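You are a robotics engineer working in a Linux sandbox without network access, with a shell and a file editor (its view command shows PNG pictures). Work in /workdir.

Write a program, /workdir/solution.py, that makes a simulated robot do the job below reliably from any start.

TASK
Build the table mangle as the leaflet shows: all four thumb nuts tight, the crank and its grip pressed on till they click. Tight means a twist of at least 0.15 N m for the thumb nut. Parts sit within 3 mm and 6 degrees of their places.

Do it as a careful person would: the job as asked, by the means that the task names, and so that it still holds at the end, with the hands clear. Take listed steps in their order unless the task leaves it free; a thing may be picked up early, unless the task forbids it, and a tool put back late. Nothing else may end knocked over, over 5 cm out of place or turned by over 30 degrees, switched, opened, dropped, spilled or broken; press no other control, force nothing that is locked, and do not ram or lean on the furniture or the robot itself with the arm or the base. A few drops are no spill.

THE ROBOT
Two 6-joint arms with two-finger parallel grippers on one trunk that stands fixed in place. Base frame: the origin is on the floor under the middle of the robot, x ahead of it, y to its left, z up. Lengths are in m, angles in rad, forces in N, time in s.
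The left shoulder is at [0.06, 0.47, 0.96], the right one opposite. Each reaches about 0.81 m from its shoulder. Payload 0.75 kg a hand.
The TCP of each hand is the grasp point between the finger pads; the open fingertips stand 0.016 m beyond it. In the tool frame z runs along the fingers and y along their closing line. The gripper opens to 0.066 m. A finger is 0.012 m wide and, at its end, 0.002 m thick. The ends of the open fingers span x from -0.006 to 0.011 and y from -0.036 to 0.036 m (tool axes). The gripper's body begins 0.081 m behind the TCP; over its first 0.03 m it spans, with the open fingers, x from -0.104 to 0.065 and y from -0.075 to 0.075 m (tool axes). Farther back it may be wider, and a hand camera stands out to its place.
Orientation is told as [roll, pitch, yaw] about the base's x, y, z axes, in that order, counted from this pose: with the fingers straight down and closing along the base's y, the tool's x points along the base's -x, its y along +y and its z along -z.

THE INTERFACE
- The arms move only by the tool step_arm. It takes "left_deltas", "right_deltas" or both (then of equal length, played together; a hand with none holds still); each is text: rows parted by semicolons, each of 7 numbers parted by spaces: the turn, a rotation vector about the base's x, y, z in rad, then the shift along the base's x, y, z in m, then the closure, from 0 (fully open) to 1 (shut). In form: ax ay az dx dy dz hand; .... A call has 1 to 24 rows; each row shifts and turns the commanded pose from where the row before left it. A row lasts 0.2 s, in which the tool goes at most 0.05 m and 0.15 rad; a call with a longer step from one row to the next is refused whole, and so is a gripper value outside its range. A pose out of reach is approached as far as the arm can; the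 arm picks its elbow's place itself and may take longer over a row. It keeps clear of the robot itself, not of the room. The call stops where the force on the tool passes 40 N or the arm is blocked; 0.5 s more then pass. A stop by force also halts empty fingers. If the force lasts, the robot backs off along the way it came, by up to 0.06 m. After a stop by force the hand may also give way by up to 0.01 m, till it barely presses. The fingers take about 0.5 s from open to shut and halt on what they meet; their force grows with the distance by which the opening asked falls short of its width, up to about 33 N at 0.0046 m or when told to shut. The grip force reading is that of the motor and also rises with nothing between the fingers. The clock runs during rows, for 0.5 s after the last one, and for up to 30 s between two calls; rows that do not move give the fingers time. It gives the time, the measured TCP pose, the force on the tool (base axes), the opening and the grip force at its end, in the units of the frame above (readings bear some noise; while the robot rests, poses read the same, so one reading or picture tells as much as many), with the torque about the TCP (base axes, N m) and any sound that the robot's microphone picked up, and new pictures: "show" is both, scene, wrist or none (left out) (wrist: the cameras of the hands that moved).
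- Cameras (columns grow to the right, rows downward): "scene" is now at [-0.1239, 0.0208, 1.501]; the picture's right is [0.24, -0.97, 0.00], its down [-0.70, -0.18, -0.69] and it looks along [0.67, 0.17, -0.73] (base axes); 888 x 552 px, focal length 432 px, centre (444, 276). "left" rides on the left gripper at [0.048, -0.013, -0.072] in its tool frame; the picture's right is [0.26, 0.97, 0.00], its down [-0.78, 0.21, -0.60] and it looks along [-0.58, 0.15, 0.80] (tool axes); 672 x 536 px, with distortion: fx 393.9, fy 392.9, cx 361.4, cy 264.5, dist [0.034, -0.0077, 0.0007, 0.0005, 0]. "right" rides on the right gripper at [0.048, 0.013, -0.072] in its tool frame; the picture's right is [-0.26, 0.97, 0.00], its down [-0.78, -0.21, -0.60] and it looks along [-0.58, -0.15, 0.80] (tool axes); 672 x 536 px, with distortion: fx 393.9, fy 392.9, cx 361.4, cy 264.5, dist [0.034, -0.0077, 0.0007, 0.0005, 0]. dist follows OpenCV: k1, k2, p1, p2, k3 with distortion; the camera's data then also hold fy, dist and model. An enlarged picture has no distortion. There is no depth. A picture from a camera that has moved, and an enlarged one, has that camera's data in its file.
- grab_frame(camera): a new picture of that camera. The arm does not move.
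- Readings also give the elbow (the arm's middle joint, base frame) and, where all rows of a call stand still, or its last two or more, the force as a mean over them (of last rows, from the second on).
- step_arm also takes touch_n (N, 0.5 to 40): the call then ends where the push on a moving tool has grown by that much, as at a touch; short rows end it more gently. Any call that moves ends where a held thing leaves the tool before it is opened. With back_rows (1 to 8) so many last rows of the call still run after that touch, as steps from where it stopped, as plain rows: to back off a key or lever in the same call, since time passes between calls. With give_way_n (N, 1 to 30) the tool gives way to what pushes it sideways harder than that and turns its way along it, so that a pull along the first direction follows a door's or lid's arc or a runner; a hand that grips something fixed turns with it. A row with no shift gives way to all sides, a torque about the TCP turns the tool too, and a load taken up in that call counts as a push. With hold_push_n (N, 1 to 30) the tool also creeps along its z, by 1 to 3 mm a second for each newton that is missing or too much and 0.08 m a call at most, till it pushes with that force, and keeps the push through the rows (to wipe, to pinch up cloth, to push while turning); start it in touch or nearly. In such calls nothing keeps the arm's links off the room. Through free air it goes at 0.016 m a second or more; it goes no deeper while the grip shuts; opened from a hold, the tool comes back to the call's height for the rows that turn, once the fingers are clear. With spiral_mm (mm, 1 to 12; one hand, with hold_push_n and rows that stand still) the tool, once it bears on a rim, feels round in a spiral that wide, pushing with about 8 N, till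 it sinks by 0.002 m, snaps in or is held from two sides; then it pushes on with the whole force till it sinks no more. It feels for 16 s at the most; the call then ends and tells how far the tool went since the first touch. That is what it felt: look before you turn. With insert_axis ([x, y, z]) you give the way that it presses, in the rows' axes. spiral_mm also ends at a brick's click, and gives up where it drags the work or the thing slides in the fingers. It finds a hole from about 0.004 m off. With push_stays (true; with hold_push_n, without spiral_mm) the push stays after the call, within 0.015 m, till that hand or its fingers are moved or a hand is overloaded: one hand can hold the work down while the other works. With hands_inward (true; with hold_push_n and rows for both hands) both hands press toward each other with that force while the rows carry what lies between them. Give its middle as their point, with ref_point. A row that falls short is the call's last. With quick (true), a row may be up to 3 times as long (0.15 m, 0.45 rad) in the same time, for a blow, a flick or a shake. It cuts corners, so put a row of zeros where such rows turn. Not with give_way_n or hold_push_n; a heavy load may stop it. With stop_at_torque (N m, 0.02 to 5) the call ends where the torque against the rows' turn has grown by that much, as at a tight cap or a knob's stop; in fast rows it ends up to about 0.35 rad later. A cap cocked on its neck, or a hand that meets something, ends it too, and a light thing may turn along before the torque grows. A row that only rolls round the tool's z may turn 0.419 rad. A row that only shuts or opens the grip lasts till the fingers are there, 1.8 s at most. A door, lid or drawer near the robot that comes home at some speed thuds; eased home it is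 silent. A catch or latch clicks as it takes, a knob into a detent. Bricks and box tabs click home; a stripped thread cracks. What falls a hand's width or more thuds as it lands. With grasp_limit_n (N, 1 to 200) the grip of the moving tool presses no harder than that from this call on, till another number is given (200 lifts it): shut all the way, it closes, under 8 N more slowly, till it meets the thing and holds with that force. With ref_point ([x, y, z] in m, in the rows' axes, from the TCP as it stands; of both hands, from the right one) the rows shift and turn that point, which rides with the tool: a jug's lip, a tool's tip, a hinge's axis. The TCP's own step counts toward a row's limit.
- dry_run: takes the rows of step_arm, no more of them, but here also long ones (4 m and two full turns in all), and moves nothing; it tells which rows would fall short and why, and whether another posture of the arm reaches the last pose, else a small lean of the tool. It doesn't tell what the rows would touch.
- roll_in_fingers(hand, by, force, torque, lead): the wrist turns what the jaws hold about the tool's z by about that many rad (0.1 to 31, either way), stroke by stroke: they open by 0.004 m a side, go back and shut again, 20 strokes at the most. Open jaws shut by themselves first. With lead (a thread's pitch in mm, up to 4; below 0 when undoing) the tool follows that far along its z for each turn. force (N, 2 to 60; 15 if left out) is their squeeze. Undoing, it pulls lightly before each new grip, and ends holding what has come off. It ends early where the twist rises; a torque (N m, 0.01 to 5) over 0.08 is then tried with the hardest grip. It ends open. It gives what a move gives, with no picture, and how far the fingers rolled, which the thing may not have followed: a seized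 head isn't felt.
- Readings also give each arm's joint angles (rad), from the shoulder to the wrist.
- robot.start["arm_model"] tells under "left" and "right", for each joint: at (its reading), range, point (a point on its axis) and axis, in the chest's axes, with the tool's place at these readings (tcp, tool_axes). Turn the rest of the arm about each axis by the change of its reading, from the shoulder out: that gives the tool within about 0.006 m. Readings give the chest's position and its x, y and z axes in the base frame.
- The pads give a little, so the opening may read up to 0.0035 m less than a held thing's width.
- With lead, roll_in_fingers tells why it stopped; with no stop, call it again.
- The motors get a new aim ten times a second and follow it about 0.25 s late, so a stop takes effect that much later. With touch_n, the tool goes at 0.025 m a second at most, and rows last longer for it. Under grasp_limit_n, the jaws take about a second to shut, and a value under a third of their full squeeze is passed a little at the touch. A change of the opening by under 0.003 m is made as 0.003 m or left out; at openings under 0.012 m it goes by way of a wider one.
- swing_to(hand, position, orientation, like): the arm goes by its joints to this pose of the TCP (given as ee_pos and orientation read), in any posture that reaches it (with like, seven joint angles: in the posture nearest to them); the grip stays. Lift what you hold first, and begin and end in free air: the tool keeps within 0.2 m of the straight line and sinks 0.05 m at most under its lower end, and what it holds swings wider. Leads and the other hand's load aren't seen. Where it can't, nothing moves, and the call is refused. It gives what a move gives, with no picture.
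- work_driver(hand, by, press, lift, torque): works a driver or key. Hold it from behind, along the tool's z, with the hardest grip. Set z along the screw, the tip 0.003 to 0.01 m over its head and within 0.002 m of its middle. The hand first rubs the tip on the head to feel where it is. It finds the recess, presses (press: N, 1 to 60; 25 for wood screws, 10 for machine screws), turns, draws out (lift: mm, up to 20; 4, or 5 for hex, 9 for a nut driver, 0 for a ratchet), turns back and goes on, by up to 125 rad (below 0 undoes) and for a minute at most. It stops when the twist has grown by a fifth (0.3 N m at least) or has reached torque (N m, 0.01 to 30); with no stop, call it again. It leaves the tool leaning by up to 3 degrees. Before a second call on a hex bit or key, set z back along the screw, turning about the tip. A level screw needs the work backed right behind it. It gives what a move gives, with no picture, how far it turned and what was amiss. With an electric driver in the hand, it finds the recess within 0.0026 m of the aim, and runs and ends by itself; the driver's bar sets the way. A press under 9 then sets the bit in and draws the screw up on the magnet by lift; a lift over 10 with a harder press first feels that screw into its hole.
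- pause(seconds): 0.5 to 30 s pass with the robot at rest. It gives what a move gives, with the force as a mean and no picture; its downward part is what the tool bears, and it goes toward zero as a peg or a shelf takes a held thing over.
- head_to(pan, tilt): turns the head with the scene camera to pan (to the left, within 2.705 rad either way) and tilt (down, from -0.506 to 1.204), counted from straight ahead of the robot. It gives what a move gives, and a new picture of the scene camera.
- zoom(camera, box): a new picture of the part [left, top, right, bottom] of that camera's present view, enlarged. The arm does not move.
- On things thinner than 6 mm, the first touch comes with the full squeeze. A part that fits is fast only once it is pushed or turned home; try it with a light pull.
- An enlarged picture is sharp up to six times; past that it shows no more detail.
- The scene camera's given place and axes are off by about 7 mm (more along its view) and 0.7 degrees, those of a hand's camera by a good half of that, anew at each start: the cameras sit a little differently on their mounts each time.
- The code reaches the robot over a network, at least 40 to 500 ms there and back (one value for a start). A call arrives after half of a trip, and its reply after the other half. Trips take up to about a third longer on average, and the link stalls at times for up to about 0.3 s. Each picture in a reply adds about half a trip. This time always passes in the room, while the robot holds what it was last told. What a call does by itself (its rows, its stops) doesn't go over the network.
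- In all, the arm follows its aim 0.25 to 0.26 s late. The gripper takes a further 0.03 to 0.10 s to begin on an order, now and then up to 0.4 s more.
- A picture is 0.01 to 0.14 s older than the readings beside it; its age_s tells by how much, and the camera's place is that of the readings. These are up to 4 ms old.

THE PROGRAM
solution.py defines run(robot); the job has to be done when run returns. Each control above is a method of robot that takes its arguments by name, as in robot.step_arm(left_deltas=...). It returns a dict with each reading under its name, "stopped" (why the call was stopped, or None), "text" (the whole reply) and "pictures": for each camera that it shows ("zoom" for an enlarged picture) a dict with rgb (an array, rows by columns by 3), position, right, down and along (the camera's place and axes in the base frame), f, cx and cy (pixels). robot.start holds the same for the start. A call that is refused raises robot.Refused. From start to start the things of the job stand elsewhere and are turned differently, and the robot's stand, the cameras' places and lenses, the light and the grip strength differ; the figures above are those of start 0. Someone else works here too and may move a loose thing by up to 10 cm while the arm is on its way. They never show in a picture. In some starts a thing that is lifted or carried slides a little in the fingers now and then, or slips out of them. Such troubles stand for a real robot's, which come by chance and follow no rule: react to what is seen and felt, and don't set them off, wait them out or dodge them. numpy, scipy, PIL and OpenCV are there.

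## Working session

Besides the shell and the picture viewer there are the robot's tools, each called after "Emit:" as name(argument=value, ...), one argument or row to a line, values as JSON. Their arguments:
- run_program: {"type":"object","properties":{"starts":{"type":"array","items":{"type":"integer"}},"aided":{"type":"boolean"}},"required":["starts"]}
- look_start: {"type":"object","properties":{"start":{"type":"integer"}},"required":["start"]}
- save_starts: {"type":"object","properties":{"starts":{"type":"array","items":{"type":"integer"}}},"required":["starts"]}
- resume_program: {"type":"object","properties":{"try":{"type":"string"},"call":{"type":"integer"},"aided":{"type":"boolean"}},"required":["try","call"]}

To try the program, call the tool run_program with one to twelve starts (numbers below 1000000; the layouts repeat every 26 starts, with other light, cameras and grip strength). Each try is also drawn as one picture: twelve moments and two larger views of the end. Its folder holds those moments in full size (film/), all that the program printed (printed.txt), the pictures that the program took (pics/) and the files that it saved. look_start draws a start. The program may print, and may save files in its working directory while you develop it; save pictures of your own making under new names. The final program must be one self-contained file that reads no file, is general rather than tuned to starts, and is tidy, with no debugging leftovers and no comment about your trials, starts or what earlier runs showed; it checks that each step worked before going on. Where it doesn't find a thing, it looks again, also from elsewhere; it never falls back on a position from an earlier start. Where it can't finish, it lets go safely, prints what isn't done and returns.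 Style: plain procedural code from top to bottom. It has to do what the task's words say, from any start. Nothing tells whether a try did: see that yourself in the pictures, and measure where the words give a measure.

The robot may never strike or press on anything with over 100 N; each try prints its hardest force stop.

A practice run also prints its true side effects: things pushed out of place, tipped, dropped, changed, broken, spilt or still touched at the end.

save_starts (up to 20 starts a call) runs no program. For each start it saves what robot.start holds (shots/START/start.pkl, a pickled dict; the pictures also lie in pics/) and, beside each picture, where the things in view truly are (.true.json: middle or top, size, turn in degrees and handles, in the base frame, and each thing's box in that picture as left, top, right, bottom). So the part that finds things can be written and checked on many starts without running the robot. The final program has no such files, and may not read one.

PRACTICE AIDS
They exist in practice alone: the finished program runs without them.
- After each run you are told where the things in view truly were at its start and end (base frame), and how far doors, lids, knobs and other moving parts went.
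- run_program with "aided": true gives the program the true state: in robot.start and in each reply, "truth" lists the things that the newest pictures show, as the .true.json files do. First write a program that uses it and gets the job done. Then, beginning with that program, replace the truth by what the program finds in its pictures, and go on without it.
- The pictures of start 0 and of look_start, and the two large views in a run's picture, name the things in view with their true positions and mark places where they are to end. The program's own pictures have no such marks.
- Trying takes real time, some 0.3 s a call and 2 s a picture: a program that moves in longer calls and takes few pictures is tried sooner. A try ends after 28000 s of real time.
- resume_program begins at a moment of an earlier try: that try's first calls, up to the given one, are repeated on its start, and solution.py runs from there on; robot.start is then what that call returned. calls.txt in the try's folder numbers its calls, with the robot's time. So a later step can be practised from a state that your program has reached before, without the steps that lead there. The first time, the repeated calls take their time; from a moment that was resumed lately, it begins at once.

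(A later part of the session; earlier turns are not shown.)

```bash
cd /workdir && cat src/50_arm.py src/55_look.py
```

```text
# ---------------------------------------------------------------- the arms
# All poses are in the bench's frame: the base frame, shifted to the middle of the mangle's base.

UPPER_ARM, ARM_BEND, FOREARM, HAND = 0.30585, 0.19595, 0.3, 0.2
JOINT_RANGE = np.array([[-3.0, 3.0], [-1.78, 1.2], [0.25, 3.05], [-2.9, 2.9], [0.12, 2.15], [-2.9, 2.9]])
JOINT_FRICTION = np.array([1.8, 21.5, 5.5, 2, 3.5, 2]) * 1e-3
JOINT_STIFFNESS = np.array([160, 200, 200, 65, 125, 15.0])
JOINT_NOISE = np.array([1.0, 2.2, 2.2, 1.2, 1.5, 1.2]) * 1e-3
FINGERS_DOWN = np.diag([-1.0, 1.0, -1.0])
OPENING = 0.066
TIP = np.array([3.4, 0, 16]) * MM

# The readings are off by a part that is fixed in the bench's frame, a part that is fixed in the
# tool's frame, and a part that wanders as the arm moves. Pictures keep an estimate of all three.
WANDER = spread(3, 0.7)
FIRST_ERROR = block_diag(spread(11, 2), spread(2.5, 2.7), WANDER)


def new_hand(side, start):
    chest = np.array(start["chest position"])
    hand = {"side": side, "sign": -1 if side == "left" else 1, "shoulder": chest + start["arm_model"][side]["point"][1],
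            "error": np.zeros(18), "cov": FIRST_ERROR.copy(), "friction": JOINT_FRICTION.copy(), "way": np.zeros(6),
            "closure": 1 - min(start[side + "_grip_width"] / OPENING, 1), "held": None, "width": start[side + "_grip_width"]}
    hand["q"] = np.array(start[side + "_joint angles"])[[0, 1, 3, 4, 5, 6]]
    hand["aim"], hand["read"] = hand["q"].copy(), told_pose(start, side)
    hand["mount"] = inverse(hand["read"]) @ view_of(start["pictures"][side])["told"]
    return hand


def told_pose(reply, side):
    roll, pitch, yaw = reply[side + "_orientation"]
    return pose(reply[side + "_ee_pos"], turn(yaw * Z) @ turn(pitch * Y) @ turn(roll * X) @ FINGERS_DOWN)


def links(hand, q):
    """The poses of the upper arm, the forearm and the tool, and how each joint moves the tool."""
    s = hand["sign"]
    waist = turn(s * q[0] * Z)
    upper, bent = waist @ turn((q[1] + ARM_BEND) * Y), waist @ turn((q[1] + q[2]) * Y)
    elbow = hand["shoulder"] + upper[:, 2] * UPPER_ARM
    wrist, rolled = elbow + bent[:, 2] * FOREARM, bent @ turn(s * q[3] * Z)
    R = rolled @ turn(q[4] * Y) @ turn(s * q[5] * Z)
    tcp = wrist + R[:, 2] * HAND
    axes = np.array([s * Z, waist[:, 1], waist[:, 1], s * bent[:, 2], rolled[:, 1], s * R[:, 2]])
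    levers = tcp - np.array([hand["shoulder"], hand["shoulder"], elbow, wrist, wrist, wrist])
    return pose(hand["shoulder"], upper), pose(wrist, rolled), pose(tcp, R), np.vstack([np.cross(axes, levers).T, axes.T])


def truly(hand, read):
    """Where the tool truly is when it reads so."""
    fixed, own, wander = hand["error"].reshape(3, 6)
    R = read[:3, :3]
    return pose(read[:3, 3] + fixed[:3] + wander[:3] + R @ own[:3], turn(fixed[3:] + wander[3:]) @ R @ turn(own[3:]))


def tool(hand):
    return truly(hand, hand["read"])


def joints_for(hand, T):
    """The joint angles that truly put the tool at the poses T, and how much of the reach is left."""
    fixed, own, wander = hand["error"].reshape(3, 6)
    R = turn(-fixed[3:] - wander[3:]) @ T[..., :3, :3] @ turn(-own[3:])
    return joints_reading(hand, T[..., :3, 3] - fixed[:3] - wander[:3] - R @ own[:3], R)


def joints_reading(hand, point, R):
    """The joint angles at which the tool reads so, and how much of the reach is left."""
    wrist = point - HAND * R[..., 2] - hand["shoulder"]
    distance, heading = np.linalg.norm(wrist, axis=-1), np.arctan2(wrist[..., 1], wrist[..., 0])
    bend = np.arccos(np.clip((distance ** 2 - UPPER_ARM ** 2 - FOREARM ** 2) / (2 * UPPER_ARM * FOREARM), -1, 1))
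    lean = np.arccos(wrist[..., 2] / distance) - np.arctan2(FOREARM * np.sin(bend), UPPER_ARM + FOREARM * np.cos(bend))
    ch, sh, cp, sp = np.cos(heading), np.sin(heading), np.cos(lean + bend), np.sin(lean + bend)
    M = np.stack([np.stack(row, axis=-1) for row in ((cp * ch, cp * sh, -sp), (-sh, ch, 0 * ch), (sp * ch, sp * sh, cp))], axis=-2) @ R
    s = hand["sign"]
    q = np.stack([s * heading, lean - ARM_BEND, bend + ARM_BEND, s * np.arctan2(M[..., 1, 2], M[..., 0, 2]),
                  np.arccos(np.clip(M[..., 2, 2], -1, 1)), s * np.arctan2(M[..., 2, 1], -M[..., 2, 0])], axis=-1)
    return q, UPPER_ARM + FOREARM - distance


def reachable(hand, T):
    """The joint angles for one pose, or None."""
    q, left = joints_for(hand, T)
    return q if left > MM and np.all((q > JOINT_RANGE[:, 0]) & (q < JOINT_RANGE[:, 1])) else None


def error_map(hand):
    R = hand["read"][:3, :3]
    return np.hstack([np.eye(6), block_diag(R, R), np.eye(6)])


def rig_of(hand):
    return {"pivot": tool(hand)[:3, 3], "cov": error_map(hand) @ hand["cov"] @ error_map(hand).T}


def learn_error(hand, step, cov):
    """Takes in that a picture found the tool this step from where it was thought to be."""
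    before, H = rig_of(hand)["cov"], error_map(hand)
    gain = hand["cov"] @ H.T @ np.linalg.inv(before)
    wanted = nudge(step, tool(hand)[:3, 3]) @ tool(hand)
    for _ in range(2):
        hand["error"] += gain @ step_of(wanted @ inverse(tool(hand)), tool(hand)[:3, 3])
    hand["cov"] -= gain @ (before - cov) @ gain.T
    hand["cov"][12:, 12:] += spread(0.25, 0.08)
    carry_along(hand)


def carry_along(hand):
    thing = hand["held"]
    if thing:
        T = tool(hand) @ hand["grasp"]
        R = block_diag(*[T[:3, :3] @ thing["pose"][:3, :3].T] * 2)
        thing.update(pose=T, cov=R @ thing["cov"] @ R.T)


def take_readings(cell, reply):
    """Notes the sounds and the arms' readings. The joint angles are rounded; the tool's position refines them."""
    cell["sounds"] += str(reply.get("heard", ""))
    for side, hand in cell["hands"].items():
        if side + "_ee_pos" in reply:
            q = np.array(reply[side + "_joint angles"])[[0, 1, 3, 4, 5, 6]]
            _, _, read, J = links(hand, q)
            finer = np.array(reply[side + "_ee_pos"]) - cell["origin"] - read[:3, 3]
            q = q + J[:3].T @ np.linalg.solve(J[:3] @ J[:3].T + 0.12 * np.eye(3), finer)
            read = links(hand, q)[2]
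            kept = np.exp(-norm((q - hand["q"]) * [1, 1, 1, 0.5, 0.5, 0.3]) / 1.2)
            fade = np.r_[np.ones(12), np.full(6, kept)]
            hand["error"] *= fade
            hand["cov"] = hand["cov"] * np.outer(fade, fade)
            hand["cov"][12:, 12:] += (1 - kept ** 2) * WANDER
            hand.update(q=q, read=read, width=reply[side + "_grip_width"], wrench=np.r_[reply[side + "_contact_force"], reply[side + "_wrist_torque"]])
            carry_along(hand)
    return reply


def bodies(hand, q=None, width=None, T=None):
    """The arm's parts as things, the fingers first."""
    q, width = hand["q"] if q is None else q, hand["width"] if width is None else width
    upper, forearm, read, _ = links(hand, q)
    T = truly(hand, read) if T is None else T
    fix = T @ inverse(read)
    return [thing_at("left finger", T @ pose(Y * width / 2), rides=True), thing_at("right finger", T @ pose(-Y * width / 2), rides=True),
            thing_at("palm", T, rides=True), thing_at("wrist", T, rides=True),
            thing_at("forearm", fix @ forearm, rides=True), thing_at("upper arm", upper)]


def sag_of(hand, q):
    """How far the joints come to rest beyond their command, by the arm's own weight."""
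    return np.array([0, 0.053 * norm((links(hand, q)[1][:3, 3] - hand["shoulder"])[:2]), 0.005, 0, 0, 0])


def steps_between(hand, a, b, pace):
    """The turns and shifts of the command that take the arm from one posture to another, each short enough for a row."""
    for count in range(1 + int(np.abs(b - a).sum() / 0.4 / pace), 400):
        poses = [links(hand, q - sag_of(hand, q))[2] for q in np.linspace(a, b, count + 1)]
        steps = [np.r_[turn_vector(B[:3, :3] @ A[:3, :3].T), B[:3, 3] - A[:3, 3]] for A, B in zip(poses, poses[1:])]
        if all(norm(step[:3]) < 0.14 * pace and norm(step[3:]) < 0.044 * pace for step in steps):
            break
    return steps


def send(cell, hand, aims, closures=None, **options):
    """Plays one row for each aim (joint angles), or several rows where the step is too long for one."""
    rows = []
    for aim, closure in zip(aims, closures or [hand["closure"]] * len(aims)):
        rows += [" ".join("%.7f" % v for v in (*step, closure)) for step in steps_between(hand, hand["aim"], aim, 3.1 if options.get("quick") else 1.0)]
        hand["aim"], hand["closure"] = aim.copy(), closure
    return play(cell, hand, rows, **options)


def play(cell, hand, rows, **options):
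    """Plays rows in as few calls as it takes. A stop sets the command on the tool, so it is then raised by the sag again."""
    calls = -(-len(rows) // 24)
    for k in range(calls):
        part = rows[k * len(rows) // calls:(k + 1) * len(rows) // calls]
        reply = take_readings(cell, cell["robot"].step_arm(**{hand["side"] + "_deltas": "; ".join(part)}, **options))
        if reply["stopped"]:
            hand["aim"] = hand["q"] + sag_of(hand, hand["q"])
            break
    return reply


def friction_of(hand, q):
    """How far each joint trails its aim. The shoulder's friction grows with the load on it."""
    upper, forearm, _, _ = links(hand, q)
    load = 1.15 if hand["held"] and hand["held"]["shape"]["radius"] > 0.07 else 1.0
    return hand["friction"] * np.r_[1, load * (0.25 + 1.5 * norm((forearm - upper)[:2, 3])), 1, 1, 1, 1]


def follow(cell, hand, path, contact=False, again=2):
    """Takes the joints along a path, one row for each of its points, leading each by its friction.

    In free air, a move that ends far off its mark is made up for.
    """
    start, aims, way = hand["q"], [], np.zeros(6)
    for before, q in zip([start] + list(path), path):
        way = np.where(np.abs(q - before) > 2e-5, np.sign(q - before), way)
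        aims.append(q + way * friction_of(hand, q))
    reply = send(cell, hand, aims + [aims[-1]] * 2 + [path[-1]])
    if reply["stopped"]:
        relax(cell, hand)
    elif not contact:
        short = (path[-1] - hand["q"]) * way
        stuck = (np.abs(hand["q"] - start) < 1e-3) & (short > 1e-3)
        if np.abs(path[-1] - start).max() < 0.25:
            reversed_ = way * hand["way"] < 0
            hand["friction"] = np.clip(hand["friction"] + 0.08 * reversed_ * np.clip(short, -0.012, 0.012), 0.6 * JOINT_FRICTION, 1.8 * JOINT_FRICTION)
        hand["aim"] = np.where(way != 0, hand["q"] - way * stuck * 0.15 * hand["friction"], hand["aim"])
        hand["way"] = np.where(way != 0, way, hand["way"])
        if again and norm(links(hand, path[-1])[2][:3, 3] - hand["read"][:3, 3]) > 14 * MM:
            return follow(cell, hand, np.linspace(hand["q"], path[-1], 4)[1:], again=again - 1)
    return reply


def relax(cell, hand):
    """Takes back what the aim lies beyond the tool."""
    return send(cell, hand, [hand["q"].copy()])


def trace(cell, hand, poses, **options):
    """Moves the tool through the poses, as far as it reaches."""
    offset, path = hand["q"] - joints_for(hand, tool(hand))[0], []
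    for T in poses:
        q = reachable(hand, T)
        if q is None:
            break
        path.append(q + offset)
    return follow(cell, hand, path, **options) if path else None


def glide(cell, hand, goal, pace=8 * MM, pivot=None, **options):
    """Moves the tool to a goal so that the pivot, by default the tool's own point, goes along a straight line."""
    T = tool(hand)
    pivot = T[:3, 3] if pivot is None else pivot
    step = step_of(goal @ inverse(T), pivot)
    count = 1 + int(max(norm(step[:3]), norm(step[3:]) * 0.1) / pace)
    return trace(cell, hand, [nudge(step * k / count, pivot) @ T for k in range(1, count + 1)], **options)


def misfit(hand, goal, point, lever, loose):
    """The weights and the weighted step from the tool to a goal. Along loose a miss matters less."""
    T = tool(hand)
    arm = carry(T, point) - T[:3, 3]
    weights = block_diag(np.eye(3) - 0.7 * np.outer(loose, loose), np.diag(np.ones(3) * lever))
    weights[:3, 3:] = weights[:3, :3] @ np.cross(np.eye(3), arm).T
    return weights, weights @ step_of(goal @ inverse(T), T[:3, 3])


def correct(cell, hand, goal, point=TIP, lever=0.03, loose=Z):
    """One small move toward a goal, by just those joints whose moving gains more than it scatters."""
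    weights, miss = misfit(hand, goal, point, lever, loose)
    J, best = weights @ links(hand, hand["q"])[3], (miss @ miss, None)
    for chosen in range(1, 64):
        moving = np.array([chosen >> k & 1 for k in range(6)], bool)
        change = np.zeros(6)
        change[moving] = np.linalg.solve(J[:, moving].T @ J[:, moving] + 2e-4 * np.eye(moving.sum()), J[:, moving].T @ miss)
        cost = np.sum((miss - J @ change) ** 2) + np.sum((J * JOINT_NOISE)[:, moving] ** 2) * 0.6 + 2e-4 * change @ change
        if cost < best[0]:
            best = (cost, change)
    if best[1] is not None:
        hand["aim"] = np.where(best[1] != 0, hand["aim"], hand["q"])
        follow(cell, hand, [hand["q"] + best[1]])
    return best[1] is not None


def settle(cell, hand, goal, tolerance, point=TIP, lever=0.03, loose=Z):
    """Corrects till the readings put the tool within the tolerance of a goal."""
    for _ in range(5):
        if norm(misfit(hand, goal, point, lever, loose)[1]) < tolerance or not correct(cell, hand, goal, point, lever, loose):
            break
    return norm(misfit(hand, goal, point, lever, loose)[1])


def push(cell, hand, force, point):
    """Aims so far beyond where the tool is that the soft joints put a force on a point. False if the call was stopped."""
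    torque = links(hand, hand["q"])[3].T @ np.r_[force, np.cross(point - tool(hand)[:3, 3], force)]
    aim = hand["q"] + torque / JOINT_STIFFNESS + 0.7 * np.clip(torque / JOINT_STIFFNESS / 0.01, -1, 1) * friction_of(hand, hand["q"])
    return not send(cell, hand, [(hand["aim"] + aim) / 2, aim, aim, aim])["stopped"]


def closure_for(width):
    return float(np.clip(1 - width / OPENING, 0, 1))


def set_fingers(cell, hand, width):
    hand["closure"] = closure_for(width)
    return play(cell, hand, ["0 0 0 0 0 0 %.4f" % hand["closure"]])


# ---------------------------------------------------------------- looking

# A hand's camera sees too little of these, so the head looks at them too.
LONG_PARTS = ("drip pan", "drive roller", "top roller", "top bar")
PUSH_FITS = ("crank", "grip")
BASE_DRIFT = spread((0.06, 0.06, 0.002), (0.002, 0.002, 0.02))


def screens_of(cell, but=None):
    """What can stand in the way of a camera or a hand, apart from the parts and their holders."""
    arms = [dict(body, rides=False) for hand in cell["hands"].values() if hand is not but for body in bodies(hand)]
    return [thing_at("table", np.eye(4)), thing_at("leaflet", np.eye(4)), thing_at("platform", pose(cell["chest"] - cell["origin"]))] + arms


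def fixed(things):
    return [{key: value for key, value in thing.items() if key != "cov"} for thing in things]


def among(thing, things):
    return any(thing is other for other in things)


def without(things, *these):
    return [thing for thing in things if not among(thing, these)]


def widened(item, factor):
    return dict(item, cov=item["cov"] * factor ** 2)


def fixed_fingers(hand):
    return [dict(body, rides=False) for body in bodies(hand, T=tool(hand))[:2]]


def hand_view(cell, hand):
    reply = take_readings(cell, cell["robot"].grab_frame(camera=hand["side"]))
    return dict(view_of(reply["pictures"][hand["side"]]), pose=tool(hand) @ hand["mount"], rides=True)


def scene_view(cell, points, margin=12):
    """An enlarged picture from the head of the space around the points."""
    pixels = project(cell["scene"], points)[0]
    middle, half = (pixels.max(0) + pixels.min(0)) / 2, (pixels.max(0) - pixels.min(0)) / 2 + margin
    size = np.array(cell["scene"]["size"])
    half = size * np.clip((half / size).max(), 1 / 12, 0.5)
    middle = np.clip(middle, half, size - half)
    reply = take_readings(cell, cell["robot"].zoom(camera="scene", box=[int(round(v)) for v in (*(middle - half), *(middle + half))]))
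    view = view_of(reply["pictures"]["zoom"])
    return dict(view, pose=cell["scene"]["fix"] @ view["told"])


def calibrate_mount(cell, hand):
    """Finds from the fingers' outlines how the camera truly sits on the hand."""
    view = dict(hand_view(cell, hand), pose=hand["mount"])
    fingers = [dict(body, rides=False) for body in bodies(hand, T=np.eye(4))[:2]]
    fit = search(view, fingers, rig={"pivot": hand["mount"][:3, 3], "cov": spread(4.5, 0.4)}, count=6)
    if fit["score"] > 0.45:
        hand["mount"] = fit["views"][0]["pose"]
    return fit["score"] > 0.45


def slip_of(hand, shift, angle):
    """The covariance of the held part's step when it slides (mm) and pivots (degrees) between the pads."""
    R = tool(hand)[:3, :3]
    lever = np.eye(6)
    lever[:3, 3:] = np.cross(np.eye(3), middle_of(hand["held"]) - carry(tool(hand), TIP)).T
    lever = lever @ block_diag(R, R)
    return lever @ spread(shift * np.array([1, 0.06, 1]), angle * np.array([0.15, 1, 0.15])) @ lever.T


def find_held(view, hand, others):
    """The fit of the held part, searched for more widely where it shows less well than it did."""
    part = hand["held"]
    fit, prior = search(view, [part], others), part
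    if fit["score"] < max(0.5, part["best"] - 0.07):
        slipped = dict(part, cov=part["cov"] + slip_of(hand, 8, 8))
        wide = scatter([view], slipped, others)
        if wide["score"] > fit["score"] + 0.05:
            fit, prior = wide, slipped
    part["best"] = max(fit["score"], part["best"] - 0.02)
    return fit, prior


def look(cell, hand, focus=()):
    """Takes a picture and learns from it where the hand, what it holds and the things near it are.

    The things in focus are searched for one by one. Each thing's "score" and "count" then tell how
    well and how much of it the picture showed. Gives the view, or None if the bench wasn't recognised.
    """
    view, held, rig = hand_view(cell, hand), hand["held"], rig_of(hand)
    screens = screens_of(cell, hand) + [dict(body, margin=0.6 * MM) for body in bodies(hand, T=tool(hand))[:2]]
    things = [thing for thing in cell["things"] if thing is held or among(thing, focus) or in_view(view, thing)]
    priors, steps, in_hand = list(things), np.zeros((len(things) + 1, 6)), []
    for k, thing in enumerate(things):
        if thing is held:
            fit, priors[k] = find_held(view, hand, screens + without(things, held))
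            steps[k + 1], in_hand = fit["steps"][1], fixed(fit["things"])
    marks = fixed(without(things, held))
    fit = search(view, marks, screens + in_hand, rig)
    for factor in (2, 4):
        if fit["score"] < 0.36:
            wide = search(view, marks, screens + in_hand, widened(rig, factor), count=6)
            if wide["score"] > fit["score"] + max(0.06, 18 / (wide["counts"].sum() + 1)):
                fit = wide
                hand["cov"] *= factor ** 2 / (rig_of(hand)["cov"][0, 0] / rig["cov"][0, 0])
    if fit["score"] < 0.2 and fit["counts"].sum() > 120:
        return None
    steps[0], aligned = fit["steps"][0], dict(fit["views"][0], rides=False)
    for k, thing in enumerate(things):
        if among(thing, focus):
            others = [ridden(t, fit["lift"]) for t in screens + in_hand] + without(things, held, thing)
            steps[k + 1] = search(aligned, [thing], others)["steps"][1]
    watched = [t for t in things if t["name"] in LONG_PARTS and (t is held or among(t, focus) and not t.get("mounted"))
               or t["name"] in PUSH_FITS and (t is held and focus or t.get("mounted") and among(t, focus))][:1]
    views = [view] + [dict(scene_view(cell, carry(t["pose"], t["shape"]["corners"])), screens=bodies(hand, T=tool(hand))[2:]) for t in watched]
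    fit = match(views, priors, screens, rig_of(hand), (12, 7, 4) if watched else (7, 4), steps)
    learn_error(hand, fit["steps"][0], fit["covs"][0])
    for k, thing in enumerate(things):
        thing.update(score=fit["scores"][k], count=fit["counts"][k])
        if "cov" in thing and thing["count"] >= 15 and thing["score"] > 0.28:
            drift = BASE_DRIFT if thing["name"] == "base" else spread(0.15, 0.2 * min(1, 0.03 / thing["shape"]["radius"]))
            thing.update(pose=fit["things"][k]["pose"], cov=fit["covs"][k + 1] + drift)
            if thing is held:
                hand["grasp"] = inverse(tool(hand)) @ thing["pose"]
    return dict(fit["views"][0], rides=False)
```

```bash
cd /workdir && cat src/60_plan.py src/70_survey.py
```

```text
# ---------------------------------------------------------------- planning

HOVER = 45 * MM
NEVER = 1e4
RELAY_COST = 6.0
LEAST_ROOM = 0.6 * MM
GRASPS, CLEAR = {}, {}


def grasps_of(name):
    """All grasps of a kind of part: the tool's poses in the part's frame, their widths and costs."""
    if name not in GRASPS:
        rows = []
        for centre, line, width, depth, cost in KINDS[name]["pinches"]:
            for y in (line, -line):
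                x = unit(np.cross(y, Z if abs(y[2]) < 0.9 else Y))
                for spin in spins(Y, 36):
                    R = np.column_stack([x, y, np.cross(x, y)]) @ spin
                    if name not in ("drive roller", "top roller") or R[2, 2] < -0.7:
                        rows.append((pose(np.array(centre) * MM + R @ (depth * MM * Z - TIP), R), width * MM, cost))
        GRASPS[name] = [np.array(column) for column in zip(*rows)]
    return GRASPS[name]


def posture_cost(hand, T, floor):
    """How awkward the poses T are for an arm; NEVER where it can't reach or dips under the floor."""
    q, left = joints_for(hand, T)
    margin = np.minimum(q - JOINT_RANGE[:, 0], JOINT_RANGE[:, 1] - q)
    corners = np.vstack([SHAPES["palm"]["corners"], SHAPES["wrist"]["corners"]])
    lowest = T[..., 2, 3] + (T[..., 2, :3] @ corners.T).min(-1)
    tight = (ramp(margin, np.array([0, 0, 0, 0.8, 0.45, 0.5]) + 1e-6, 0) ** 2).sum(-1)
    cost = 2 * tight + 4 * ramp(left, 0.045, 0.008) ** 2 + 0.6 * np.arccos(np.clip(-T[..., 2, 2], -1, 1)) ** 2 \
        + 0.04 * (q[..., 3] ** 2 + q[..., 5] ** 2)
    return np.where((left > 0.008) & (margin.min(-1) > 0.04) & (lowest > floor + 3 * MM), cost, NEVER)


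def room_at(hand, T, width, obstacles, limit=5 * MM):
    """How much room the hand has at a pose. Its body, being less surely placed, counts as nearer."""
    q = reachable(hand, T)
    if q is None:
        return -1.0
    for k, body in enumerate(bodies(hand, q, width, T)[:5]):
        scale = 1 if k < 2 else 2.5
        limit = gap_to(body, obstacles, limit * scale) / scale
        if limit <= 0:
            break
    return limit


def backed(T, distance):
    return T @ pose(-distance * Z)


def opening_for(hand, T, width, obstacles):
    """How wide to open at a grasp, and the room that leaves on the way in or out."""
    best = (-1.0, width)
    for extra in (14 * MM, 10 * MM, 6.5 * MM):
        room = 5 * MM
        for distance in (0, 10 * MM, 22 * MM, HOVER):
            room = room_at(hand, backed(T, distance), min(width + extra, OPENING), obstacles, room) if room > best[0] else room
        best = max(best, (room, min(width + extra, OPENING)))
        if room > 3.2 * MM:
            break
    return best[1], best[0]


def stop_cost(hand, stop, grasp, width, obstacles, part):
    """What it costs to take or leave a part at a stop, and to move it along the stop's way. Less room will do for one that is already held."""
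    T = stop["pose"] @ grasp
    if room_at(hand, T, width + 6.5 * MM, obstacles, MM) < LEAST_ROOM * (1 if part else 0.1):
        return NEVER
    room = opening_for(hand, T, width, obstacles + part)[1]
    for distance in np.linspace(0, stop["travel"], 2 + int(stop["travel"] / (25 * MM)))[1:]:
        room = room_at(hand, pose(stop["way"] * distance) @ T, width, obstacles, room) if room > 0 else room
    return NEVER if room < LEAST_ROOM * (1 if part else 0.1) else 2.5 * ramp(room, 3.2 * MM, MM) ** 2 + 8 * (room < MM)


def free_spots(cell, part, obstacles):
    """A few places on the board with room for a part, where the arms reach well."""
    radius, spots = part["shape"]["radius"], []
    points = np.vstack([carry(t["pose"], t["shape"]["wire"]) for t in obstacles if t["name"] in KINDS or t["name"] in ("holders", "base")])
    grid = np.array([(x, y, 0) for x in np.arange(-0.225, 0.07, 0.01) for y in np.arange(-0.365, 0.37, 0.01)])
    room = cKDTree(points[:, :2]).query(grid[:, :2])[0] - radius
    for thing in obstacles:
        if thing["name"] in ("base", "drip pan"):
            local = carry(inverse(thing["pose"]), grid)[:, :2]
            room[np.all((local > thing["shape"]["low"][:2]) & (local < thing["shape"]["high"][:2]), axis=1)] = -1
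    reaches = np.array([np.linalg.norm((grid - hand["shoulder"])[:, :2], axis=1) for hand in cell["hands"].values()])
    inside = np.array([edge_distance(point) for point in grid]) > radius + 6 * MM
    for reach, count in ((reaches.max(0), 3), (reaches[0], 1), (reaches[1], 1)):
        cost = np.where(inside & (room > 6 * MM), 10 * np.maximum(reach, 0.5) + 1.5 * ramp(room, 0.035, 0) ** 2, NEVER)
        for _ in range(count):
            for spot_ in spots:
                cost[np.linalg.norm(grid - spot_, axis=1) < 0.035] = NEVER
            if cost.min() < NEVER:
                spots.append(grid[cost.argmin()])
    return spots


def lift_for(cell, part):
    """How far a part has to be lifted to come free. Only on the base can it be between guides."""
    lift, others = HOVER, without(cell["things"], part)
    while np.all(np.abs(middle_of(part)[:2]) < [0.06, 0.113]) and gap_to(dict(part, pose=pose((lift - 12 * MM) * Z) @ part["pose"]), others, 3 * MM) < 3 * MM:
        lift += 10 * MM
    return lift


def lowered(name, R, place):
    """The pose of a part, turned by R, that touches the board at a place."""
    T = centred(name, R, place)
    return pose(-Z * carry(T, SHAPES[name]["corners"])[:, 2].min()) @ T


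def resting_poses(cell, part, obstacles):
    """Where a part can be put down for a while: where it lay, on the board, in its rack, or the pan across the racked rollers."""
    name, rests = part["name"], [part["lay"]] if "lay" in part and gap_to(dict(part, pose=pose(2 * MM * Z) @ part["lay"]), obstacles, MM) > 0 else []
    racked = [t for t in obstacles if t["name"].endswith("roller") and norm(t["pose"][:3, 3] - KINDS[t["name"]]["homes"][0][:3, 3]) < 8 * MM]
    if name == "drip pan" and len(racked) == 2:
        rests += [spot(-156.2, y, 44, turn(yaw * DEG * Z)) for y in (-25, 0) for yaw in (0, 90, 180, 270)]
    if name.endswith("roller"):
        return rests + KINDS[name]["homes"]
    return rests + [lowered(name, R, place) for place in free_spots(cell, part, obstacles) for R in lying_turns(name, 12)]


def cheapest_chain(cost, own, rests):
    """The cheapest series of (stop, arm, grasp) from the first stop, by way of rests, to a goal."""
    goals = 1 + rests
    levels = [cost[goals:].min(0)]
    leaving = []
    for _ in range(2 if rests else 0):
        leaving.append((cost[1:goals] + own + levels[-1]).reshape(rests, -1))
        levels.append(np.minimum(levels[0], (cost[1:goals] + RELAY_COST + leaving[-1].min(1)[:, None, None]).min(0)))
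    total = cost[0] + own + levels[-1]
    (arm, grasp), stop, chain = np.unravel_index(total.argmin(), total.shape), 0, []
    for level in range(len(levels) - 1, -1, -1):
        chain.append((stop, arm, grasp))
        if levels[level][arm, grasp] >= levels[0][arm, grasp]:
            return total.min(), chain + [(goals + cost[goals:, arm, grasp].argmin(), arm, grasp)]
        rest = (cost[1:goals, arm, grasp] + leaving[level - 1].min(1)).argmin()
        chain.append((1 + rest, arm, grasp))
        stop, (arm, grasp) = 1 + rest, np.unravel_index(leaving[level - 1][rest].argmin(), total.shape)


def rough_costs(hands, stop, grasps, widths):
    """What each grasp costs each arm at a stop, going only by its reach, the board under the fingers and where its camera looks."""
    T, floor = stop["pose"] @ grasps, stop.get("floor", 0.0)
    tips = T[:, 2, 3] + T[:, 2, :3] @ TIP - np.abs(T[:, 2, 1]) * (widths / 2 + 4 * MM) - np.abs(T[:, 2, 0]) * 4.5 * MM
    possible = (T[:, 2, 2] < 0.15) & (tips > floor) & (widths > stop.get("width", 0))
    cost = np.full((len(hands), len(grasps)), NEVER, np.float32)
    for arm, hand in enumerate(hands):
        blind = ramp(T[possible, :3, :3] @ hand["mount"][:3, 2] @ stop["way"], -0.35, 0.35) * (abs(stop["way"][2]) < 0.5)
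        cost[arm, possible] = stop["cost"] + 3 * blind + np.maximum(*(posture_cost(hand, pose(stop["way"] * distance) @ T[possible], floor)
                                                                      for distance in (0, stop["travel"])))
    return cost


def fits_round(name, g):
    """Whether the hand, in the part's grasp number g, stays clear of the part itself."""
    if (name, g) not in CLEAR:
        T, width = grasps_of(name)[0][g], grasps_of(name)[1][g] + 2.4 * MM
        hand = [thing_at("left finger", T @ pose(Y * width / 2)), thing_at("right finger", T @ pose(-Y * width / 2)), thing_at("palm", T)]
        CLEAR[name, g] = gap_to(thing_at(name, np.eye(4)), hand, MM) > 0.3 * MM
    return CLEAR[name, g]


def best_chain(cost, own, rests, extra_cost, limit):
    """The cheapest chain and its cost. Only entries that matter get their extra cost, which is slow to find."""
    checked = np.zeros(cost.shape, bool)
    cost += np.float32(0.15)
    for count in range(3000):
        if count % 50 == 0:
            columns = np.nonzero((cost.min(1) < NEVER / 2).sum(0) > 1)[0]
            table = np.ascontiguousarray(cost[:, :, columns])
        total, chain = cheapest_chain(table, own[columns].astype(np.float32), rests) if len(columns) else (NEVER, [])
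        if total > limit:
            break
        unchecked = [(k, arm, column) for k, arm, column in chain if not checked[k, arm, columns[column]]]
        if not unchecked:
            return total, [(k, arm, columns[column]) for k, arm, column in chain]
        for k, arm, column in sorted(unchecked, key=lambda entry: 0 < entry[0] <= rests):
            entry = (k, arm, columns[column])
            extra = extra_cost(*entry)
            cost[entry] += extra - 0.15
            checked[entry], table[:, :, column] = True, cost[:, :, columns[column]]
            if cost[entry] > NEVER / 2:
                break
    return NEVER, None


def plan(cell, part, goals):
    """How to get a part to one of the goals, putting it down on the way for a new grasp where needed.

    Gives the hand, the grasp and its width for the first stretch, and the goal or the resting pose at
    which that stretch ends. None if there is no way.
    """
    hands, obstacles = list(cell["hands"].values()), without(cell["things"], part) + screens_of(cell)[:3]
    grasps, widths, own = grasps_of(part["name"])
    holder = next((k for k, hand in enumerate(hands) if hand["held"] is part), None)
    if holder is not None:
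        grasps, widths, own = np.r_[grasps, [inverse(hands[holder]["grasp"])]], np.r_[widths, hands[holder]["pinch"]], np.r_[own, NEVER]
    known, route = {}, None

    def extra_cost(k, arm, g):
        if k == 0 and holder is not None:
            return 0.0
        if own[g] < NEVER and not fits_round(part["name"], g):
            cost[:, :, g] = NEVER
            return 0.0
        key = (k == 0, arm, round(widths[g], 4), np.round(stops[k]["pose"] @ grasps[g], 4).tobytes())
        if key not in known:
            known[key] = stop_cost(hands[arm], stops[k], grasps[g], widths[g], obstacles, [dict(part, pose=stops[k]["pose"])] * int(own[g] < NEVER))
        return known[key]

    for with_rests in (False, True):
        rests = resting_poses(cell, part, obstacles) if with_rests else []
        stops = [{"pose": T, "way": Z, "travel": HOVER, "cost": 0.0} for T in [part["pose"]] + rests] + goals
        stops[0]["travel"] = lift_for(cell, part)
        stops[0]["floor"] = -10 * MM if edge_distance(middle_of(part)) < part["shape"]["radius"] + 15 * MM else 0.0
        cost = np.array([rough_costs(hands, stop, grasps, widths) for stop in stops])
        if holder is not None:
            cost[0] = NEVER
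            cost[0, holder, -1] = -NEVER
        for grasp, arm in part.get("failed", []):
            cost[0, arm] += 1.0 * (np.abs(grasps - grasp).max((1, 2)) < 0.3) * (holder is None)
        total, chain = best_chain(cost, own, len(rests), extra_cost, route["cost"] if route else NEVER / 2)
        if chain:
            k, arm, g = chain[1]
            route = {"hand": hands[arm], "grasp": grasps[g], "width": widths[g], "stop": stops[k], "cost": total, "stretches": len(chain) // 2}
        if total < RELAY_COST + 2:
            break
    return route


def arm_room(cell, hand, q, obstacles, limit):
    parts = bodies(hand, q)
    held = [dict(hand["held"], pose=parts[2]["pose"] @ hand["grasp"])] if hand["held"] else []
    for body in held + parts[:5]:
        limit = gap_to(body, obstacles, limit)
    return limit


def joint_line(hand, a, b):
    """Points on the straight line between two postures, one for each row."""
    poses = [links(hand, a + (b - a) * share)[2] for share in np.linspace(0, 1, 9)]
    count = 1 + int(8 * max(max(norm(Q[:3, 3] - P[:3, 3]) / 0.03, norm(turn_vector(Q[:3, :3] @ P[:3, :3].T)) / 0.115) for P, Q in zip(poses, poses[1:])))
    return [a + (b - a) * k / count for k in range(1, count + 1)]


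def travel(cell, hand, goal):
    """Takes the arm through free air to a posture, raising it from the shoulder as far as is needed."""
    obstacles = without(cell["things"], hand["held"]) + screens_of(cell, hand)
    ends = [(links(hand, q)[2][:3, 3], arm_room(cell, hand, q, obstacles, 0.025)) for q in (hand["q"], goal)]
    tucks = [np.array([0, -a, b, 0, 0, 0]) for a, b in ((0, 0), (0.08, 0), (0.18, 0), (0.32, 0.05), (0.5, 0.2), (0.75, 0.4))]
    best = (-np.inf, None)
    for up, down in sorted(((a, b) for a in tucks for b in tucks), key=lambda pair: -1.3 * pair[0][1] - pair[1][1] + abs(pair[0][1] - pair[1][1])):
        corners, path, spare = [hand["q"], hand["q"] + up, goal + down, goal], [], 0.0
        for a, b in zip(corners, corners[1:]):
            path += joint_line(hand, a, b) + [b] * (b is not goal) if norm(b - a) > 1e-9 else []
        for q in path[:-1]:
            point = links(hand, q)[2][:3, 3]
            needed = min([0.022] + [room - 3 * MM + 0.15 * norm(point - end) for end, room in ends])
            spare = min(spare, arm_room(cell, hand, q, obstacles, 0.025) - needed)
            if spare <= best[0]:
                break
        if spare > best[0]:
            best = (spare, path)
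        if spare >= 0:
            break
    return not follow(cell, hand, best[1] or [goal])["stopped"]


# ---------------------------------------------------------------- getting to know the bench

PARKED = {"left": np.array([-1.0, -0.45, 2.0, 0, 1.5, 0]), "right": np.array([-0.15, -0.45, 2.0, 0, 1.5, 0])}
BENCH_HEIGHT = 0.75


def park(cell, hand):
    if np.abs(hand["q"] - PARKED[hand["side"]]).max() > 0.15:
        travel(cell, hand, PARKED[hand["side"]])


def other_hand(cell, hand):
    return cell["hands"]["left" if hand["side"] == "right" else "right"]


def corners_of(x, y, z):
    return np.array([(a, b, c) for a in x for b in y for c in z]) * MM


def find_bench(cell):
    """Finds the board in the head's picture and makes the middle of the base the origin."""
    view = view_of(take_readings(cell, cell["robot"].grab_frame(camera="scene"))["pictures"]["scene"])
    bench = [thing_at(name, np.eye(4)) for name in ("board", "holders", "base")]
    aim, fits = on_level(view, view["centre"], BENCH_HEIGHT), []
    for x in (-0.2, -0.1, 0, 0.1, 0.2):
        for y in (-0.12, 0, 0.12):
            guess = dict(view, pose=pose(-aim - [x, y, 0]) @ view["told"], rides=True)
            fits.append(search(guess, bench, rig={"pivot": guess["pose"][:3, 3], "cov": spread((45, 45, 15), 0.7)}, count=2))
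    fit = max(fits, key=lambda fit: fit["score"] * min(1.0, fit["counts"].sum() / 300))
    if fit["score"] < 0.35:
        return False
    found = fit["views"][0]["pose"]
    cell["origin"] = view["told"][:3, 3] - found[:3, 3]
    cell["scene"] = {"pose": found, "f": view["f"], "centre": view["centre"], "size": view["valid"].shape[::-1], "fix": found @ inverse(view["told"])}
    cell["things"], cell["mounted"]["base", 0] = bench, bench[2]
    for hand in cell["hands"].values():
        hand["shoulder"] = hand["shoulder"] - cell["origin"]
        hand["read"] = pose(-cell["origin"]) @ hand["read"]
    return True


def board_views(cell):
    """Three enlarged pictures of the board, with both arms out of the way."""
    for hand in cell["hands"].values():
        park(cell, hand)
    views = [dict(scene_view(cell, corners_of((-245, 125), y, (0, 30))), rides=True) for y in ((120, 395), (-140, 200), (-395, -120))]
    fit = match(views, fixed(cell["things"]), screens_of(cell), {"pivot": views[0]["pose"][:3, 3], "cov": spread(5, 0.4)}, (10, 6, 4))
    cell["scene"].update(pose=fit["lift"] @ cell["scene"]["pose"], fix=fit["lift"] @ cell["scene"]["fix"])
    return [dict(view, rides=False) for view in fit["views"]]


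def survey(cell):
    """Looks over the board from the head, forgets the loose parts that are gone and finds those that are missing."""
    views = board_views(cell)
    for thing in [thing for thing in cell["things"] if thing["name"] in KINDS and not thing.get("mounted") and not thing.get("rides")]:
        fit = match(views, [thing], without(cell["things"], thing) + screens_of(cell), None, (4,), gap=3.0)
        if fit["counts"][0] > 40 and fit["score"] < 0.25:
            cell["things"] = without(cell["things"], thing)
    for _ in range(2):
        find_parts(cell, views, screens_of(cell))


def mangle_view(cell, y):
    """A picture from the head of a stretch of the mangle. Where the mangle has slid as a whole, that is noted."""
    base, built = cell["mounted"]["base", 0], [thing for thing in cell["things"] if thing.get("mounted") or thing["name"] == "base"]
    view = scene_view(cell, carry(base["pose"], corners_of((-60, 60), y, (0, 150))))
    rig = {"pivot": base["pose"][:3, 3], "cov": spread((5, 5, 0.01), (0.01, 0.01, 1.5))}
    fit = search(dict(view, rides=True), fixed(built), screens_of(cell) + without(cell["things"], *built), rig)
    if fit["score"] > 0.35 and norm(fit["steps"][0] * [1, 1, 1, 0, 0, 0.1]) > 1.5 * MM:
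        for thing in built:
            thing["pose"] = inverse(fit["lift"]) @ thing["pose"]
    return view


def inspect(cell, parts):
    """Looks from the head at how parts sit in the mangle, with both arms out of the way."""
    for hand in cell["hands"].values():
        park(cell, hand)
    views = [dict(mangle_view(cell, y), rides=True) for y in ((-150, 0), (0, 115))]
    things = parts + fixed(without(cell["things"], *parts))
    fit = match(views, things, screens_of(cell), {"pivot": views[0]["pose"][:3, 3], "cov": spread(1.5, 0.1)}, (10, 6, 4))
    for part, found, score, count in zip(parts, fit["things"], fit["scores"], fit["counts"]):
        if count > 30:
            part.update(pose=found["pose"] if score > 0.28 else part["pose"], score=max(score, part["score"]))


def viewpoint(cell, hand, point, distance, spin=0.0):
    """A posture from which the hand's camera looks at a point, or None."""
    obstacles, camera, options = cell["things"] + screens_of(cell, hand), hand["mount"], []
    outward = unit((point - hand["shoulder"]) * [1, 1, 0])
    for lean in np.arange(-20, 61, 10) * DEG:
        for roll in spin + np.arange(-30, 31, 15) * DEG:
            R = turn(np.cross(outward, Z) * lean) @ turn_between(X, outward) @ FINGERS_DOWN @ turn(roll * Z)
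            T = pose(point - R @ (camera[:3, 3] + distance * camera[:3, 2]), R)
            options.append((float(posture_cost(hand, T, 0)) + abs(roll - spin) + 2 * angle_between(R @ camera[:3, 2], -Z) ** 2, T))
    for cost, T in sorted(options, key=lambda option: option[0]):
        if cost < NEVER and room_at(hand, T, hand["width"], obstacles, 0.03) >= 0.03:
            return reachable(hand, T)
    return None


def scout(cell, hand, point, distance, spin):
    """A view of a place from a hand's camera, or None."""
    q = viewpoint(cell, hand, point, distance, spin)
    if q is None:
        return None
    park(cell, other_hand(cell, hand))
    travel(cell, hand, q)
    hand["calibrated"] = hand.get("calibrated") or calibrate_mount(cell, hand)
    view = look(cell, hand)
    return view and dict(view, screens=screens_of(cell, hand)[3:] + fixed_fingers(hand))


def views_round(cell, point, distance):
    """Views of a place from three sides, by the nearer hand."""
    hand = min(cell["hands"].values(), key=lambda hand: norm(point - hand["shoulder"]))
    return list(filter(None, [scout(cell, hand, point, distance, spin) for spin in (1.3, 0, -1.3)]))


def search_bench(cell, name):
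    """Looks for a part from the head, then with the hands all over the bench."""
    survey(cell)
    for x, y in ((60, 300), (60, -300), (-150, 290), (-150, -290), (0, 0), (-170, 0), (190, 300), (190, -300)):
        if not loose_parts(cell, name):
            find_parts(cell, views_round(cell, np.array([x, y, 0]) * MM, 0.3), screens_of(cell)[:3], [name])


def study(cell, part):
    """Finds anew, from close by and from several sides, what lies where a doubtful part was thought to be."""
    name, point = part["name"], middle_of(part)
    views = views_round(cell, point, 0.16 + 1.5 * part["shape"]["radius"])
    forget(cell, part)
    known = loose_parts(cell, name)
    find_parts(cell, views, screens_of(cell)[:3], [name])
    near = [thing for thing in without(loose_parts(cell, name), *known) if norm(middle_of(thing) - point) < 0.04]
    for thing in near:
        thing.update(studied=True, failed=part.get("failed", []), patience=part.get("patience", 2))
    if not near and views:
        cell["blanks"].append((name, point))
    elif not views:
        cell["things"].append(dict(part, studied=True))


def loose_parts(cell, name):
    return [thing for thing in cell["things"] if thing["name"] == name and not thing.get("mounted")]


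def set_up(robot):
    """Finds the bench and the parts, and lets both hands learn where they truly are."""
    cell = {"robot": robot, "origin": np.zeros(3), "chest": np.array(robot.start["chest position"]), "things": [], "mounted": {}, "sounds": "",
            "blanks": [], "hands": {side: new_hand(side, robot.start) for side in ("left", "right")}}
    for side, hand in cell["hands"].items():
        raised = hand["q"] - [0, 0.2, 0, 0, 0, 0]
        follow(cell, hand, joint_line(hand, hand["q"], raised) + joint_line(hand, raised, PARKED[side]))
    pan, tilt = robot.start["head pan, tilt"]
    for turn_by, nod in ((0, 0), (0.15, 0.1), (-0.15, 0.1), (0, -0.15)):
        if turn_by or nod:
            robot.head_to(pan=pan + turn_by, tilt=min(tilt + nod, 1.2))
        if find_bench(cell):
            survey(cell)
            for side, y in (("right", -0.25), ("left", 0.27)):
                views = [scout(cell, cell["hands"][side], np.array([x, y, 0]), 0.33, spin) for x, spin in ((-0.12, 0), (0.02, 1.2), (0.02, -1.2))]
                find_parts(cell, list(filter(None, views)), screens_of(cell)[:3])
            return cell
    return None
```

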